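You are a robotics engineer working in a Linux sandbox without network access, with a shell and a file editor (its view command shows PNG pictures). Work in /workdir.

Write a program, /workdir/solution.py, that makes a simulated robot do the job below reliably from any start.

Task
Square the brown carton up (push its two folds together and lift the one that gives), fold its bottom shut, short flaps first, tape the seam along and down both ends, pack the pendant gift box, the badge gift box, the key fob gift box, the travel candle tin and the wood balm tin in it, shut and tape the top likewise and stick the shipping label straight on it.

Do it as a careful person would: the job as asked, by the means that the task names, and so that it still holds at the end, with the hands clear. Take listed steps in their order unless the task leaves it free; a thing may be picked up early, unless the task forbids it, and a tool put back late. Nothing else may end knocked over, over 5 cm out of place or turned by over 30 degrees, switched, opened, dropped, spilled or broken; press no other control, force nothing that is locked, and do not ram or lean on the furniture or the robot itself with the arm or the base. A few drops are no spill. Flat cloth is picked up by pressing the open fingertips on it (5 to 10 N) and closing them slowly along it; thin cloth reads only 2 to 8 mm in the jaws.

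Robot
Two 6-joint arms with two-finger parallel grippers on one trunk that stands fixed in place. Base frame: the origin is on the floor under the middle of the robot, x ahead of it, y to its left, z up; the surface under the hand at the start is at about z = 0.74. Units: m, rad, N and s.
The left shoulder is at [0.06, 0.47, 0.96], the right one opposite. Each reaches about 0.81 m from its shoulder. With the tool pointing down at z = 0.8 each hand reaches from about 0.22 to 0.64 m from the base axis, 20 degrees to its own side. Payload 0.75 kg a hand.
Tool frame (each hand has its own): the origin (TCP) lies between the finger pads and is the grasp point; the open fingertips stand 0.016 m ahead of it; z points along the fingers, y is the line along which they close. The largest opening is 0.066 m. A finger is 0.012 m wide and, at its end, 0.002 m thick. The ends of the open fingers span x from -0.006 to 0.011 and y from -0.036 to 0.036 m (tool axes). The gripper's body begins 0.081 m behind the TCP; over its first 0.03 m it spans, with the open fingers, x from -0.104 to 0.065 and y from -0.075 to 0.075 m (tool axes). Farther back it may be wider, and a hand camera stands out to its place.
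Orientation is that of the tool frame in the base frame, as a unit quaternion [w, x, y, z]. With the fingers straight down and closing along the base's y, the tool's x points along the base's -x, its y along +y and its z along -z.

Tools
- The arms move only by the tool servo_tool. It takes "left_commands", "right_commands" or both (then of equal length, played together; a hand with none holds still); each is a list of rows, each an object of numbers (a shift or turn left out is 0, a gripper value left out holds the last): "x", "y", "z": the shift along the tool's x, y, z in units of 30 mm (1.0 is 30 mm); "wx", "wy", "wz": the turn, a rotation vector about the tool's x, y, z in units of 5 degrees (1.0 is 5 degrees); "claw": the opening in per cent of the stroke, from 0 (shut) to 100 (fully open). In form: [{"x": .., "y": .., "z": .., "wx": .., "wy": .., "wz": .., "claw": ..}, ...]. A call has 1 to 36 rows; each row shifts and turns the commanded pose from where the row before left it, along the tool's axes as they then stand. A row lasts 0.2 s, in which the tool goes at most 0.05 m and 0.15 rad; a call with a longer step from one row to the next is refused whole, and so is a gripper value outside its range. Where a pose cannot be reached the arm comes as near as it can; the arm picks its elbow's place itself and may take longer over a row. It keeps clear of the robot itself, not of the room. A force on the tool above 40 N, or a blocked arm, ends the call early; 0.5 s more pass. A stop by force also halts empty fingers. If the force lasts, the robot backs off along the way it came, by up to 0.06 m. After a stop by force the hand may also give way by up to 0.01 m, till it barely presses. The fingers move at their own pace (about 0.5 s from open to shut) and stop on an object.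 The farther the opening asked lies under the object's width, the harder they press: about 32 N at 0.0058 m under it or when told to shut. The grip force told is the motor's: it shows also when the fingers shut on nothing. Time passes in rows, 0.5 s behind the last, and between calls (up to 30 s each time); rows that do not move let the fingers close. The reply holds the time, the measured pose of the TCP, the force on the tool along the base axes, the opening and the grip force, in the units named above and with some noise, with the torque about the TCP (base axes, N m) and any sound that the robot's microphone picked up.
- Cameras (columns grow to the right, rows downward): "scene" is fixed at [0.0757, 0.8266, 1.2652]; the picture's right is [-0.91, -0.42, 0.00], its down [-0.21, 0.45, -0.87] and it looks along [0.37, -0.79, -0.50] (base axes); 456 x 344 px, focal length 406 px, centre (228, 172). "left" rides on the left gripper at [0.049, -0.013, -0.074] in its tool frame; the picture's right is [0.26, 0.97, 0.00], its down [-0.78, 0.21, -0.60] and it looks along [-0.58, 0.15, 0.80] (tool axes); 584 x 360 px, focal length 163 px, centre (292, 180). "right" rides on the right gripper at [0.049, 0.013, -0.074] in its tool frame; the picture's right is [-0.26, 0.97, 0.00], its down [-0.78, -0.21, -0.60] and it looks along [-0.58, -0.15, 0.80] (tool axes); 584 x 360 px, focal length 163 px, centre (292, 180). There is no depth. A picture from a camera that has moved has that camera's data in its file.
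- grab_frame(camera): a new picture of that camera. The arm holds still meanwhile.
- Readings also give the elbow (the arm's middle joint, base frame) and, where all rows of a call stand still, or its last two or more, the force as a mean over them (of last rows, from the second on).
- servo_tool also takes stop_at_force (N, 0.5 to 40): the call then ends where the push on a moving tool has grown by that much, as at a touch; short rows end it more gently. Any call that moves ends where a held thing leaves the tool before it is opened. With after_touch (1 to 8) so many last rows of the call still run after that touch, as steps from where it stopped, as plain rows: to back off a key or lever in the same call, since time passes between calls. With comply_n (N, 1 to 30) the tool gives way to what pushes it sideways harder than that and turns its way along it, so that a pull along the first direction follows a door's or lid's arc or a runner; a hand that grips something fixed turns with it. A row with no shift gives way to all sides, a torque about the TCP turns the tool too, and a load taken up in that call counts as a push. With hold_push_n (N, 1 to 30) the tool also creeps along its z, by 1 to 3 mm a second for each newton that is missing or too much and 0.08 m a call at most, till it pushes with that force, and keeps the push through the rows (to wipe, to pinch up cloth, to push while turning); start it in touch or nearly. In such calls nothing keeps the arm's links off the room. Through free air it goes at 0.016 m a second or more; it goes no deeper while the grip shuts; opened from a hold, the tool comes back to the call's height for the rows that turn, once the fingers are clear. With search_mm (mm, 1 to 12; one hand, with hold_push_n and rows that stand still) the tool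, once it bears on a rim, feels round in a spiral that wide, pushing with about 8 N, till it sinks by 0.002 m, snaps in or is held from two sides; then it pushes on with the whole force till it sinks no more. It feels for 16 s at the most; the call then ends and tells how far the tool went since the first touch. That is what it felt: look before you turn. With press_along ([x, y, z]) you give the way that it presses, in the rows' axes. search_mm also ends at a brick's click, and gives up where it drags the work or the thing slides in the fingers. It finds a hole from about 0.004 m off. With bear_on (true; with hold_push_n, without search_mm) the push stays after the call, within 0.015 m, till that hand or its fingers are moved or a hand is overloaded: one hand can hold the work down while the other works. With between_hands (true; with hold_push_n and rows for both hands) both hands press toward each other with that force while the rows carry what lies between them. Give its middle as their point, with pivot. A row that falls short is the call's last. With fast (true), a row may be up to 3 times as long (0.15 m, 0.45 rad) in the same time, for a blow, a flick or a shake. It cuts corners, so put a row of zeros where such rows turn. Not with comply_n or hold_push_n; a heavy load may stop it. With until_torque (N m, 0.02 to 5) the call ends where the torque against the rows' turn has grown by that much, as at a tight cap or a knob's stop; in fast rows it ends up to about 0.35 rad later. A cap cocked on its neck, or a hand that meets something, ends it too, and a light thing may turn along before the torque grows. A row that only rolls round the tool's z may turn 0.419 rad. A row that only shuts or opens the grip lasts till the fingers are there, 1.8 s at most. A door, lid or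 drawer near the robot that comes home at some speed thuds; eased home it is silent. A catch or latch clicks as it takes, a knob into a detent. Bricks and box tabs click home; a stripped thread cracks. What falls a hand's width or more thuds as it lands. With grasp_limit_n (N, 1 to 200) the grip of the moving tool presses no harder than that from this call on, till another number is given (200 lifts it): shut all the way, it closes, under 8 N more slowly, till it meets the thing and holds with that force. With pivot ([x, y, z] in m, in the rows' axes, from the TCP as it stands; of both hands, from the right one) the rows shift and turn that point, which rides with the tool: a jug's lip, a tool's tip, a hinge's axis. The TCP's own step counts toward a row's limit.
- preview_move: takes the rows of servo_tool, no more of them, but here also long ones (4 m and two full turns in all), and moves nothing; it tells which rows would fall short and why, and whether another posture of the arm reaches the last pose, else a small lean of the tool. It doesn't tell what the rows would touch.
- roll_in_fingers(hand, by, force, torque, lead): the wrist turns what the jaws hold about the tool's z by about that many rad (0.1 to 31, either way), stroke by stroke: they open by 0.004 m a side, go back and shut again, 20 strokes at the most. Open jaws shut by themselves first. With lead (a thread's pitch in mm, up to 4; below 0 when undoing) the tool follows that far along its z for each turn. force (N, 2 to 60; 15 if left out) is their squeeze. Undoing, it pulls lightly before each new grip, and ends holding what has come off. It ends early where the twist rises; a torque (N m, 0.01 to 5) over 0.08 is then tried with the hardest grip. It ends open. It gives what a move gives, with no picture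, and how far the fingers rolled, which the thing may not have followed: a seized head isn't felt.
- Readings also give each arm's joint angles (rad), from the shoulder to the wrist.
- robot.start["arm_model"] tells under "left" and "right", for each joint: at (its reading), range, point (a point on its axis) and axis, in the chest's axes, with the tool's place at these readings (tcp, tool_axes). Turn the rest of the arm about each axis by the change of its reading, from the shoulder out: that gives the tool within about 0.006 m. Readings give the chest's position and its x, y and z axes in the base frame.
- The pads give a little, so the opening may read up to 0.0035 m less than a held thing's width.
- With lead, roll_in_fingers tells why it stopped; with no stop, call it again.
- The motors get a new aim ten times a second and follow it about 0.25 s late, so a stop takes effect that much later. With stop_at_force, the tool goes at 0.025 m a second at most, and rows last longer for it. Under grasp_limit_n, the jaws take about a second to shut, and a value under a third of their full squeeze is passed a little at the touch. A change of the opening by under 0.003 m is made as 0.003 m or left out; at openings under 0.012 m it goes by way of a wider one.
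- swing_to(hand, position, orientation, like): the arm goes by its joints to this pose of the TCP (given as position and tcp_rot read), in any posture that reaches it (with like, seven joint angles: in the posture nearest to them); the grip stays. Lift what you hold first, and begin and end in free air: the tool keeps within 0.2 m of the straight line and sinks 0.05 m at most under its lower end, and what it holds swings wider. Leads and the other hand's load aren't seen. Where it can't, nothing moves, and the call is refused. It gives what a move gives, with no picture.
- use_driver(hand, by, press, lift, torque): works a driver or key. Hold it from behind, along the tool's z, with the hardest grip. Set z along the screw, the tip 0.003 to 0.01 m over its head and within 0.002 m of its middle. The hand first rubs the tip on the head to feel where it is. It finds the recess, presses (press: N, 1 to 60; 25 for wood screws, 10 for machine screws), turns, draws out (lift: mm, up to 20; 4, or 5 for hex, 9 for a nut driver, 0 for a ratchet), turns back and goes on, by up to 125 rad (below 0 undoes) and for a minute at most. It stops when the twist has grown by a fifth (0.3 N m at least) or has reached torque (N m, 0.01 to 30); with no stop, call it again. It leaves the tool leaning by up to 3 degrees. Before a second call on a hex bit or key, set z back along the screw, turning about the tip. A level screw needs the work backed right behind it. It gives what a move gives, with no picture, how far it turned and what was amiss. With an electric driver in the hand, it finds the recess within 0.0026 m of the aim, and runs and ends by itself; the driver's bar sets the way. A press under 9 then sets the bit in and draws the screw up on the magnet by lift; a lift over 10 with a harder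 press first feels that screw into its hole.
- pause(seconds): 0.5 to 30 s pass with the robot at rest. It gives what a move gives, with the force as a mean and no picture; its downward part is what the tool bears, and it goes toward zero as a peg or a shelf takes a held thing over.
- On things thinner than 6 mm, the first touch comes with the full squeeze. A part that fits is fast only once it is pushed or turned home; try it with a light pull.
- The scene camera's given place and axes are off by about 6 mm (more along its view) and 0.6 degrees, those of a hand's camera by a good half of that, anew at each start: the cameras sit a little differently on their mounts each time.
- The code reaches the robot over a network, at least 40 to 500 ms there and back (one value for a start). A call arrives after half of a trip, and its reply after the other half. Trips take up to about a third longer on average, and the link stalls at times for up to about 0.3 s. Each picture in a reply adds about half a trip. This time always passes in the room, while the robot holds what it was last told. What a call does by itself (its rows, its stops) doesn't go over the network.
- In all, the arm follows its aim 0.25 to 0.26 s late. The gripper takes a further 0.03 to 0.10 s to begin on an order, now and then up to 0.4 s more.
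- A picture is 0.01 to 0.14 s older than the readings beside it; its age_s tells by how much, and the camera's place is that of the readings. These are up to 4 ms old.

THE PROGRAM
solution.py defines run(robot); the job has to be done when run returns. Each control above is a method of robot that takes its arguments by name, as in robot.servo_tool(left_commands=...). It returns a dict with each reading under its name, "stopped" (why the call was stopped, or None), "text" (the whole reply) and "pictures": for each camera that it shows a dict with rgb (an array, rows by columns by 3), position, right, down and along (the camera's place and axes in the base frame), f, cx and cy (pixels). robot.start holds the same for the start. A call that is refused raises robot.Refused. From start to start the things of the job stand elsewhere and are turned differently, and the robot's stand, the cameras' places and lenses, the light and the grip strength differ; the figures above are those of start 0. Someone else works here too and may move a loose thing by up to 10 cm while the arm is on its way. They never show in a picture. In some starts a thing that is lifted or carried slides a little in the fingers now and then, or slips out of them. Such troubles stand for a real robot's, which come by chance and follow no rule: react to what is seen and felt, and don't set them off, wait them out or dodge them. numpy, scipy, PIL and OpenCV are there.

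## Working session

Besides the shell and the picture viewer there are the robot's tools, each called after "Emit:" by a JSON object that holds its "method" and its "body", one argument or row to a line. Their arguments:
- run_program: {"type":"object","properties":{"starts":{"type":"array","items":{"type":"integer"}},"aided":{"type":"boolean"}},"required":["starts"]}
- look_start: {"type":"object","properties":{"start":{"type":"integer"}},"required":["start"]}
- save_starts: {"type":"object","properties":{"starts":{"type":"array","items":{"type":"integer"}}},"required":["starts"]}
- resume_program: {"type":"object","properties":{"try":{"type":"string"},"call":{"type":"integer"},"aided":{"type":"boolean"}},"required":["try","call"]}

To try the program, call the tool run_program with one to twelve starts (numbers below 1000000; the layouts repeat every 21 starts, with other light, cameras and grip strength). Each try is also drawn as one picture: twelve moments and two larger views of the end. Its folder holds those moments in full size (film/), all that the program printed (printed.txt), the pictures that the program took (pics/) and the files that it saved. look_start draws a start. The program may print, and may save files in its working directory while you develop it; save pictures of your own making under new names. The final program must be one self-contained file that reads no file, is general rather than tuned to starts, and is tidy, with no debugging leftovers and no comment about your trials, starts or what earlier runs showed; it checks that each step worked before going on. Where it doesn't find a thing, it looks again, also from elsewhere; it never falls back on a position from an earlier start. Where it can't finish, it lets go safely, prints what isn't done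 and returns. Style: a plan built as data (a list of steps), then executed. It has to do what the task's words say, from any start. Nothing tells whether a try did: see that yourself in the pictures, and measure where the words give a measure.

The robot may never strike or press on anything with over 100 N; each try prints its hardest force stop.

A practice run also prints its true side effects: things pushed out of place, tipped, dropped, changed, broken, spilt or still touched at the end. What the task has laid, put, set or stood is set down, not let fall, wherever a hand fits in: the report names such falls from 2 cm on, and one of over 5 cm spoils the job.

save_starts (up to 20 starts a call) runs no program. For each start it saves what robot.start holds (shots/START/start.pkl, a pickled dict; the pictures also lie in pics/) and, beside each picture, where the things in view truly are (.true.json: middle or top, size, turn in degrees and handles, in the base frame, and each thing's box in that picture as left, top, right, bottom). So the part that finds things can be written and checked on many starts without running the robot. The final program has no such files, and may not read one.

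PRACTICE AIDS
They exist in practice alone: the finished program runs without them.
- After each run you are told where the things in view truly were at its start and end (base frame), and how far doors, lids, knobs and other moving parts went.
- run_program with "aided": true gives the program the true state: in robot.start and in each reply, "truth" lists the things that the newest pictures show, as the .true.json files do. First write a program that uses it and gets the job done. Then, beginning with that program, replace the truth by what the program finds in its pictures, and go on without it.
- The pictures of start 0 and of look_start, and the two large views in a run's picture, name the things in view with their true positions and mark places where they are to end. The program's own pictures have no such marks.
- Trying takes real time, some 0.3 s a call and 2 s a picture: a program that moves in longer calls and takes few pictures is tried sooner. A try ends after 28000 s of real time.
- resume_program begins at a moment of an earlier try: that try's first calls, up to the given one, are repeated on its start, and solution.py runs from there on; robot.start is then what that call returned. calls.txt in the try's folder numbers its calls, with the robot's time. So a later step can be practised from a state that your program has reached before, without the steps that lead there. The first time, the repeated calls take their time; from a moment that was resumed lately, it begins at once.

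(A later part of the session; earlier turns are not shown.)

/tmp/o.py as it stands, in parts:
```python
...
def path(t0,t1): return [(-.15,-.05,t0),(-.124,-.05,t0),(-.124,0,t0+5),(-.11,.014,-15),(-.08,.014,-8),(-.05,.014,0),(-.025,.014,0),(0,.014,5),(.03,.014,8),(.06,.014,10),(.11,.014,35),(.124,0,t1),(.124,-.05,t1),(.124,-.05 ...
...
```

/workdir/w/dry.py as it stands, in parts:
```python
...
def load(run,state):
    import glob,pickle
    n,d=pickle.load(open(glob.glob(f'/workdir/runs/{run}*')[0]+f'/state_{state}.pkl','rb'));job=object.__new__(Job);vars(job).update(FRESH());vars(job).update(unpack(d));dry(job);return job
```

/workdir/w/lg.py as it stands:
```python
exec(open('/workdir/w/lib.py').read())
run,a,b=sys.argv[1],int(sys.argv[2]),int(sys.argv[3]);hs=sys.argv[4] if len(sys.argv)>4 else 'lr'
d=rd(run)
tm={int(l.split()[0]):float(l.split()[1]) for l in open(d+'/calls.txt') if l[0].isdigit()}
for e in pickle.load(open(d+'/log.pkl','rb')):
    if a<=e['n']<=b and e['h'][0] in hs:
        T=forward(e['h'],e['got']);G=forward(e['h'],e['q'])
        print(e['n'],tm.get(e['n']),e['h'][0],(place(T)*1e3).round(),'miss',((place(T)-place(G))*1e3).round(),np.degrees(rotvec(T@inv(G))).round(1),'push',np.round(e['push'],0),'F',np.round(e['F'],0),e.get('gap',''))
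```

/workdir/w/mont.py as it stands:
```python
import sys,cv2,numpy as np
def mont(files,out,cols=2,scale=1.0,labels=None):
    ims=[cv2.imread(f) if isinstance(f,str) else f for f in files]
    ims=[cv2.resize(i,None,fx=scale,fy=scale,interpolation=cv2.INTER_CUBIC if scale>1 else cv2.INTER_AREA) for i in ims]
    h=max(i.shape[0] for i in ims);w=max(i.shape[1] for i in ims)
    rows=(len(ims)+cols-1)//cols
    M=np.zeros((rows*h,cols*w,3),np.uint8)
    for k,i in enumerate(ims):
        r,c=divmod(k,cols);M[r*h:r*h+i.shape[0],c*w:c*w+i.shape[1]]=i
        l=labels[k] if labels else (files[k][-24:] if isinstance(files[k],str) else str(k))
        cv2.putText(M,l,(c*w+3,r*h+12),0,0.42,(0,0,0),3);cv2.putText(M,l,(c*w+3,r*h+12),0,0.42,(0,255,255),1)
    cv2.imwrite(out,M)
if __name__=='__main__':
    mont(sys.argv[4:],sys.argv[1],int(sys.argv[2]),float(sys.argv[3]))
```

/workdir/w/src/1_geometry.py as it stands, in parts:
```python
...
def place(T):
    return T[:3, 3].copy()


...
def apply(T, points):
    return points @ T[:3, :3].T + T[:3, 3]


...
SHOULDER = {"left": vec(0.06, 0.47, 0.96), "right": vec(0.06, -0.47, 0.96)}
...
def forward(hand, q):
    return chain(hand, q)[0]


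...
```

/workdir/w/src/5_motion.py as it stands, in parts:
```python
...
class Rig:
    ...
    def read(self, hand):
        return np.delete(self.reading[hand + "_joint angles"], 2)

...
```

Emit:
{"method": "resume_program", "body": {
  "try": "102_start22",
  "call": 121,
  "aided": true
}}

```text
start 22: the program ran to its end; ended at 391 s after 97 calls; force stops 18, the hardest at 46 N; side effects: order carton back bottom is still touched; order carton front bottom is still touched; order gun is still touched; picture: runs/103_start22/film.png
truly, at the start (base frame, m): brown carton middle [0.396, 0.104, 0.742], turned -77.0 degrees; pendant gift box middle [0.313, 0.293, 0.753], turned -87.0 degrees; brown carton inside top [0.353, 0.094, 0.818], turned -77.0 degrees; badge gift box middle [0.294, 0.399, 0.756], turned -114.0 degrees; key fob gift box middle [0.428, 0.289, 0.751], turned -84.0 degrees; travel candle tin middle [0.387, 0.386, 0.759], turned -90.0 degrees; wood balm tin middle [0.414, -0.441, 0.752], turned -93.0 degrees; shipping label middle [0.516, 0.389, 0.815], turned -98.0 degrees; brown carton back bottom flap middle [0.345, -0.062, 0.751], turned to 0.0 degrees (shut 90.0, open 0.0); brown carton front bottom flap middle [0.31, 0.084, 0.742], turned to 0.0 degrees (shut 90.0, open 0.0); brown carton left bottom flap middle [0.306, 0.119, 0.748], turned to 0.0 degrees (shut 90.0, open 0.0); brown carton back wall middle [0.431, -0.041, 0.751], turned to 178.0 degrees (shut 90.0, open 0.0); brown carton left wall middle [0.388, 0.139, 0.748], turned to 2.0 degrees (shut 90.0, open 0.0); label feeder middle [0.542, 0.386, 0.777], turned -98.0 degrees; brown carton back top flap middle [0.518, -0.021, 0.751], turned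 to 0.0 degrees (shut 90.0, open 0.0); brown carton front top flap middle [0.483, 0.125, 0.742], turned to 0.0 degrees (shut 90.0, open 0.0)
truly, at the end (base frame, m): brown carton middle [0.36, -0.139, 0.866], turned -40.0 degrees; pendant gift box middle [0.313, 0.293, 0.753], turned -87.0 degrees; badge gift box middle [0.294, 0.399, 0.756], turned -114.0 degrees; key fob gift box middle [0.43, 0.29, 0.751], turned -82.0 degrees; travel candle tin middle [0.387, 0.386, 0.759], turned -90.0 degrees; shipping label middle [0.516, 0.389, 0.815], turned -98.0 degrees; brown carton left bottom flap middle [0.355, -0.036, 0.91], turned to 95.5 degrees (shut 90.0, open 0.0); red tape gun middle [0.586, -0.216, 1.083], turned 53.0 degrees; brown carton front bottom flap middle [0.383, -0.113, 0.932], turned to 66.5 degrees (shut 90.0, open 0.0); brown carton back bottom flap middle [0.442, -0.053, 0.932], turned to 66.8 degrees (shut 90.0, open 0.0); brown carton left wall middle [0.327, -0.01, 0.866], turned to 87.4 degrees (shut 90.0, open 0.0); brown carton back wall middle [0.465, -0.027, 0.866], turned to 92.6 degrees (shut 90.0, open 0.0); brown carton left top flap middle [0.327, -0.01, 0.782], turned to -0.0 degrees (shut 90.0, open 0.0); brown carton front top flap middle [0.36, -0.139, 0.778], turned to 0.1 degrees (shut 90.0, open 0.0); brown carton back top flap middle [0.464, -0.027, 0.778], turned to 1.0 degrees (shut 90.0, open 0.0); leaflet middle [0.829, -0.067, 0.873], turned -96.0 degrees
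truly, parts that move: brown carton back bottom flap turns from 90 (shut) to 0 (open) degrees: 0 at the start, 0 to 90.5 on the way, 66.8 at the end; brown carton front bottom flap turns from 90 (shut) to 0 (open) degrees: 0 at the start, 0 to 90.5 on the way, 66.5 at the end; brown carton left bottom flap turns from 90 (shut) to 0 (open) degrees: 0 at the start, 0 to 172 on the way, 95.5 at the end; brown carton back wall turns from 90 (shut) to 0 (open) degrees: 178 at the start, 45 to 178 on the way, 92.6 at the end; brown carton left wall turns from 90 (shut) to 0 (open) degrees: 2 at the start, 2 to 135 on the way, 87.4 at the end; brown carton back top flap turns from 90 (shut) to 0 (open) degrees: 0 at the start, -1.2 to 2.1 on the way, 1 at the end; brown carton front top flap turns from 90 (shut) to 0 (open) degrees: 0 at the start, -0.6 to 4.2 on the way, 0.1 at the end; brown carton left top flap turns from 90 (shut) to 0 (open) degrees: 0 at the start, 0 to 0 on the way, -0 at the end
r 5 s-g -55 [20.  1. -7.]
   147 edge r0.561 q2 0.679 err 1 s-g -49 [14.  0. -4.]
   148 top r0.498 q2 0.156 err -1 s-g -43 [ 9.  5. -1.]
STEP 0.006
   150 down r0.583 q2 0.994 err -17 s-g -7 [-14.  -0.  -3.]
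    # 151 STOP row 3 (right hand): the force on the tool passed its limit at 40 N (the re
   154 in r0.571 q2 0.988 err 49 s-g -98 [ 21.   1. -15.]
   155 up r0.585 q2 1.011 err -3 s-g -20 [-15.  -1.  -3.]
   156 edge r0.583 q2 1.008 err 30 s-g -80 [ 26.  -1. -10.]
    # 157 STOP row 4 (right hand): the force on the tool passed its limit at 40 N (the re
    # 160 STOP row 6 (right hand): the force on the tool passed its limit at 40 N (the re
    # 163 STOP row 6 (right hand): the force on the tool passed its limit at 40 N (the re
    # 166 STOP row 7 (right hand): the force on the tool passed its limit at 40 N (the re
blocked
   168 b r0.581 q2 0.990 err 0 s-g -49 [-2.  0. -7.]
STEP 0.01
   172 down r0.585 q2 1.011 err -0 s-g -24 [-16.  -0.  -3.]
    # 173 STOP row 2 (right hand): the force on the tool passed its limit at 40 N (the re
    # 176 STOP row 1 (right hand): the force on the tool passed its limit at 40 N (the re
   179 in r0.572 q2 1.006 err 67 s-g -116 [ 24.   1. -17.]
   180 up r0.584 q2 1.006 err -8 s-g -15 [-14.  -0.  -4.]
   181 edge r0.582 q2 0.999 err 21 s-g -71 [16.  0. -9.]
    # 182 STOP row 4 (right hand): the force on the tool passed its limit at 40 N (the re
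    # 185 STOP row 4 (right hand): the force on the tool passed its limit at 40 N (the re
    # 188 STOP row 4 (right hand): the force on the tool passed its limit at 40 N (the re
    # 191 STOP row 4 (right hand): the force on the tool passed its limit at 40 N (the re
blocked
   193 b r0.581 q2 0.995 err 0 s-g -49 [12.  1. -6.]
STEP 0.02
   197 down r0.584 q2 1.001 err -10 s-g -14 [-14.  -0.  -3.]
    # 198 STOP row 1 (right hand): the force on the tool passed its limit at 40 N (the re
   201 in r0.573 q2 0.992 err 53 s-g -102 [ 18.   1. -15.]
   202 up r0.584 q2 1.008 err -6 s-g -17 [-15.  -2.  -3.]
   203 edge r0.583 q2 1.004 err 26 s-g -76 [ 27.   0. -11.]
    # 204 STOP row 3 (right hand): the force on the tool passed its limit at 40 N (the re
    # 207 STOP row 3 (right hand): the force on the tool passed its limit at 40 N (the re
    # 210 STOP row 4 (right hand): the force on the tool passed its limit at 40 N (the re
    # 213 STOP row 4 (right hand): the force on the tool passed its limit at 40 N (the re
blocked
   215 b r0.579 q2 0.999 err 0 s-g -49 [ 6.  1. -7.]
```

```bash
cd /workdir; sed -n 60,139p w/src/3_things.py; cat /tmp/d.py
```

```text
    return Carton(on_table @ LYING @ inv(FLAT_MIDDLE))


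@dataclass
class Thing:
    """Something that lies on the table; its frame is `height` above it."""
    name: str
    shapes: list
    height: float
    yaws: range
    width: float = 0
    symmetry: int = 360

    def outline(self, pose):
        return np.vstack([shape.points(apply(pose, shape.corners)) for shape in self.shapes])

    def match(self, view, pose):
        """How well the thing fits the picture near this pose, from 0 to 1, and where it fits best."""
        result = fit_world([view], self.shapes, lambda x: slide(pose, x), (0.02, 0.02, 10), reaches=(12, 12, 8, 6, 4, 4))
        return result.share * (result.hits >= 12), slide(pose, result.x)

    def shows(self, view, pose):
        """Whether the thing's colour fills its outline at this pose."""
        shape = self.shapes[0]
        mask = shape.draw(view, view.local(apply(pose, shape.corners)))
        print('   shows %.2f' % ((COLOURS[shape.colour](view.u, view.v, view.bright) * mask).sum() / (mask.sum() + 1)), end='')
        return (COLOURS[shape.colour](view.u, view.v, view.bright) * mask).sum() > 0.25 * mask.sum()

    def find(self, view, expected=None):
        """The thing's pose, or None if it is not in sight."""
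        share, pose = (0, None) if expected is None else self.match(view, expected)
        if share < 0.7:
            rough = spot([view], self.shapes, self.height, self.yaws)
            share, pose = max([(share, pose)] + [self.match(view, slide(rough, (0, 0, yaw))) for yaw in (0, 25, -25, 90)],
                              key=lambda pair: pair[0])
        return pose if share > 0.55 else None


def gift_box(name, colour, *size):
    parts = [box(*[(-side / 2, side / 2) for side in size])]
    return Thing(name, [Shape(colour, parts, 0.004)], size[2] / 2, range(-90, 90, 10), size[1], 90 if size[0] == size[1] else 180)


def tin(name, colour, radius, height):
    """A tin is known by the coloured disc on its lid."""
    return Thing(name, [Shape(colour, [drum(0, 0, radius - 0.0027, (height / 2,))], 0.004)], height / 2, range(1), 2 * radius, 20)


PENDANT = gift_box("pendant gift box", "teal", 0.06, 0.045, 0.026)
BADGE = gift_box("badge gift box", "yellow", 0.052, 0.052, 0.032)
KEY_FOB = gift_box("key fob gift box", "purple", 0.075, 0.046, 0.022)
CANDLE = tin("travel candle tin", "pink", 0.025, 0.038)
BALM = tin("wood balm tin", "green", 0.0225, 0.024)

# The tape gun's frame lies in the middle of its handle: x toward the roller, y toward the roll.
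HANDLE = prism([(a * y, a * z) for a in (1, -1) for y, z in ((0.01, -0.012), (0.01, 0.012), (0.006, 0.016), (-0.006, 0.016))],
               (-0.058, 0.07))
HUB = vec(0.129, 0.026, 0)
HANDLE_AND_HUB = Shape("red", [(np.roll(HANDLE[0], 1, 1), HANDLE[1]), drum(*HUB[:2], 0.0365, (0.0245,))], 0.003)
TAPE_ROLL = Shape("orange", [drum(*HUB[:2], 0.053, (-0.024, 0.024))])
GUN = Thing("red tape gun", [HANDLE_AND_HUB, TAPE_ROLL], 0.029, range(-180, 180, 6))
ROLLER, ROLLER_RADIUS = vec(0.2335, -0.032, 0), 0.013
GUN_WEIGHT, GUN_BALANCE = 4.5, vec(0.115, 0.015, 0)

# The label's frame lies in its middle, with y from its free end toward the back of the feeder.
LABEL_HALF = vec(0.038, 0.057)
PAPER = Shape("white", [prism(LABEL_HALF * vec((1, 1), (-1, 1), (-1, -1), (1, -1)), (0,))], 0.004)
FEEDER = Shape("slate", [box((-0.058, 0.058), (-0.023, 0.083), (-0.073, -0.002))], 0.012)
LABEL = Thing("shipping label", [PAPER, FEEDER], 0.075, range(-170, -9, 10))
THINGS = (PENDANT, BADGE, KEY_FOB, CANDLE, BALM, GUN, LABEL)


def fingertip(side):
    tip = block((-0.002, 0.0083), side * vec(0.0334, 0.0337), (0.0158,))
    root = block((-0.0073, 0.0143), side * vec(0.0336, 0.047), (-0.014,))
    return np.vstack([tip, root]), [(0, 1), (0, 2), (1, 3), (2, 3), (0, 4), (1, 5), (2, 6), (3, 7)]


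OPEN_FINGERS = Shape("dark", [fingertip(1), fingertip(-1)], step=0.002)

exec(open('/workdir/w/dry.py').read()); job=load(sys.argv[1],sys.argv[2])
for name,a,*args in PLAN[int(sys.argv[3] if len(sys.argv)>3 else sys.argv[2]):S.LAST+1]:
    print(name)
    try: a(job,*args)
    except Trouble as e:
        import traceback;print('TROUBLE',e,[f.lineno for f in traceback.extract_tb(e.__traceback__)])

if hasattr(S,'extra'):
    try: S.extra(job)
    except Trouble as e:
        import traceback;print('TROUBLE',e,[f.lineno for f in traceback.extract_tb(e.__traceback__)])
if len(sys.argv)>4: print(apply(job.rig.goal('right').pose,BODY).round(3)[4::4]*1e3)
```

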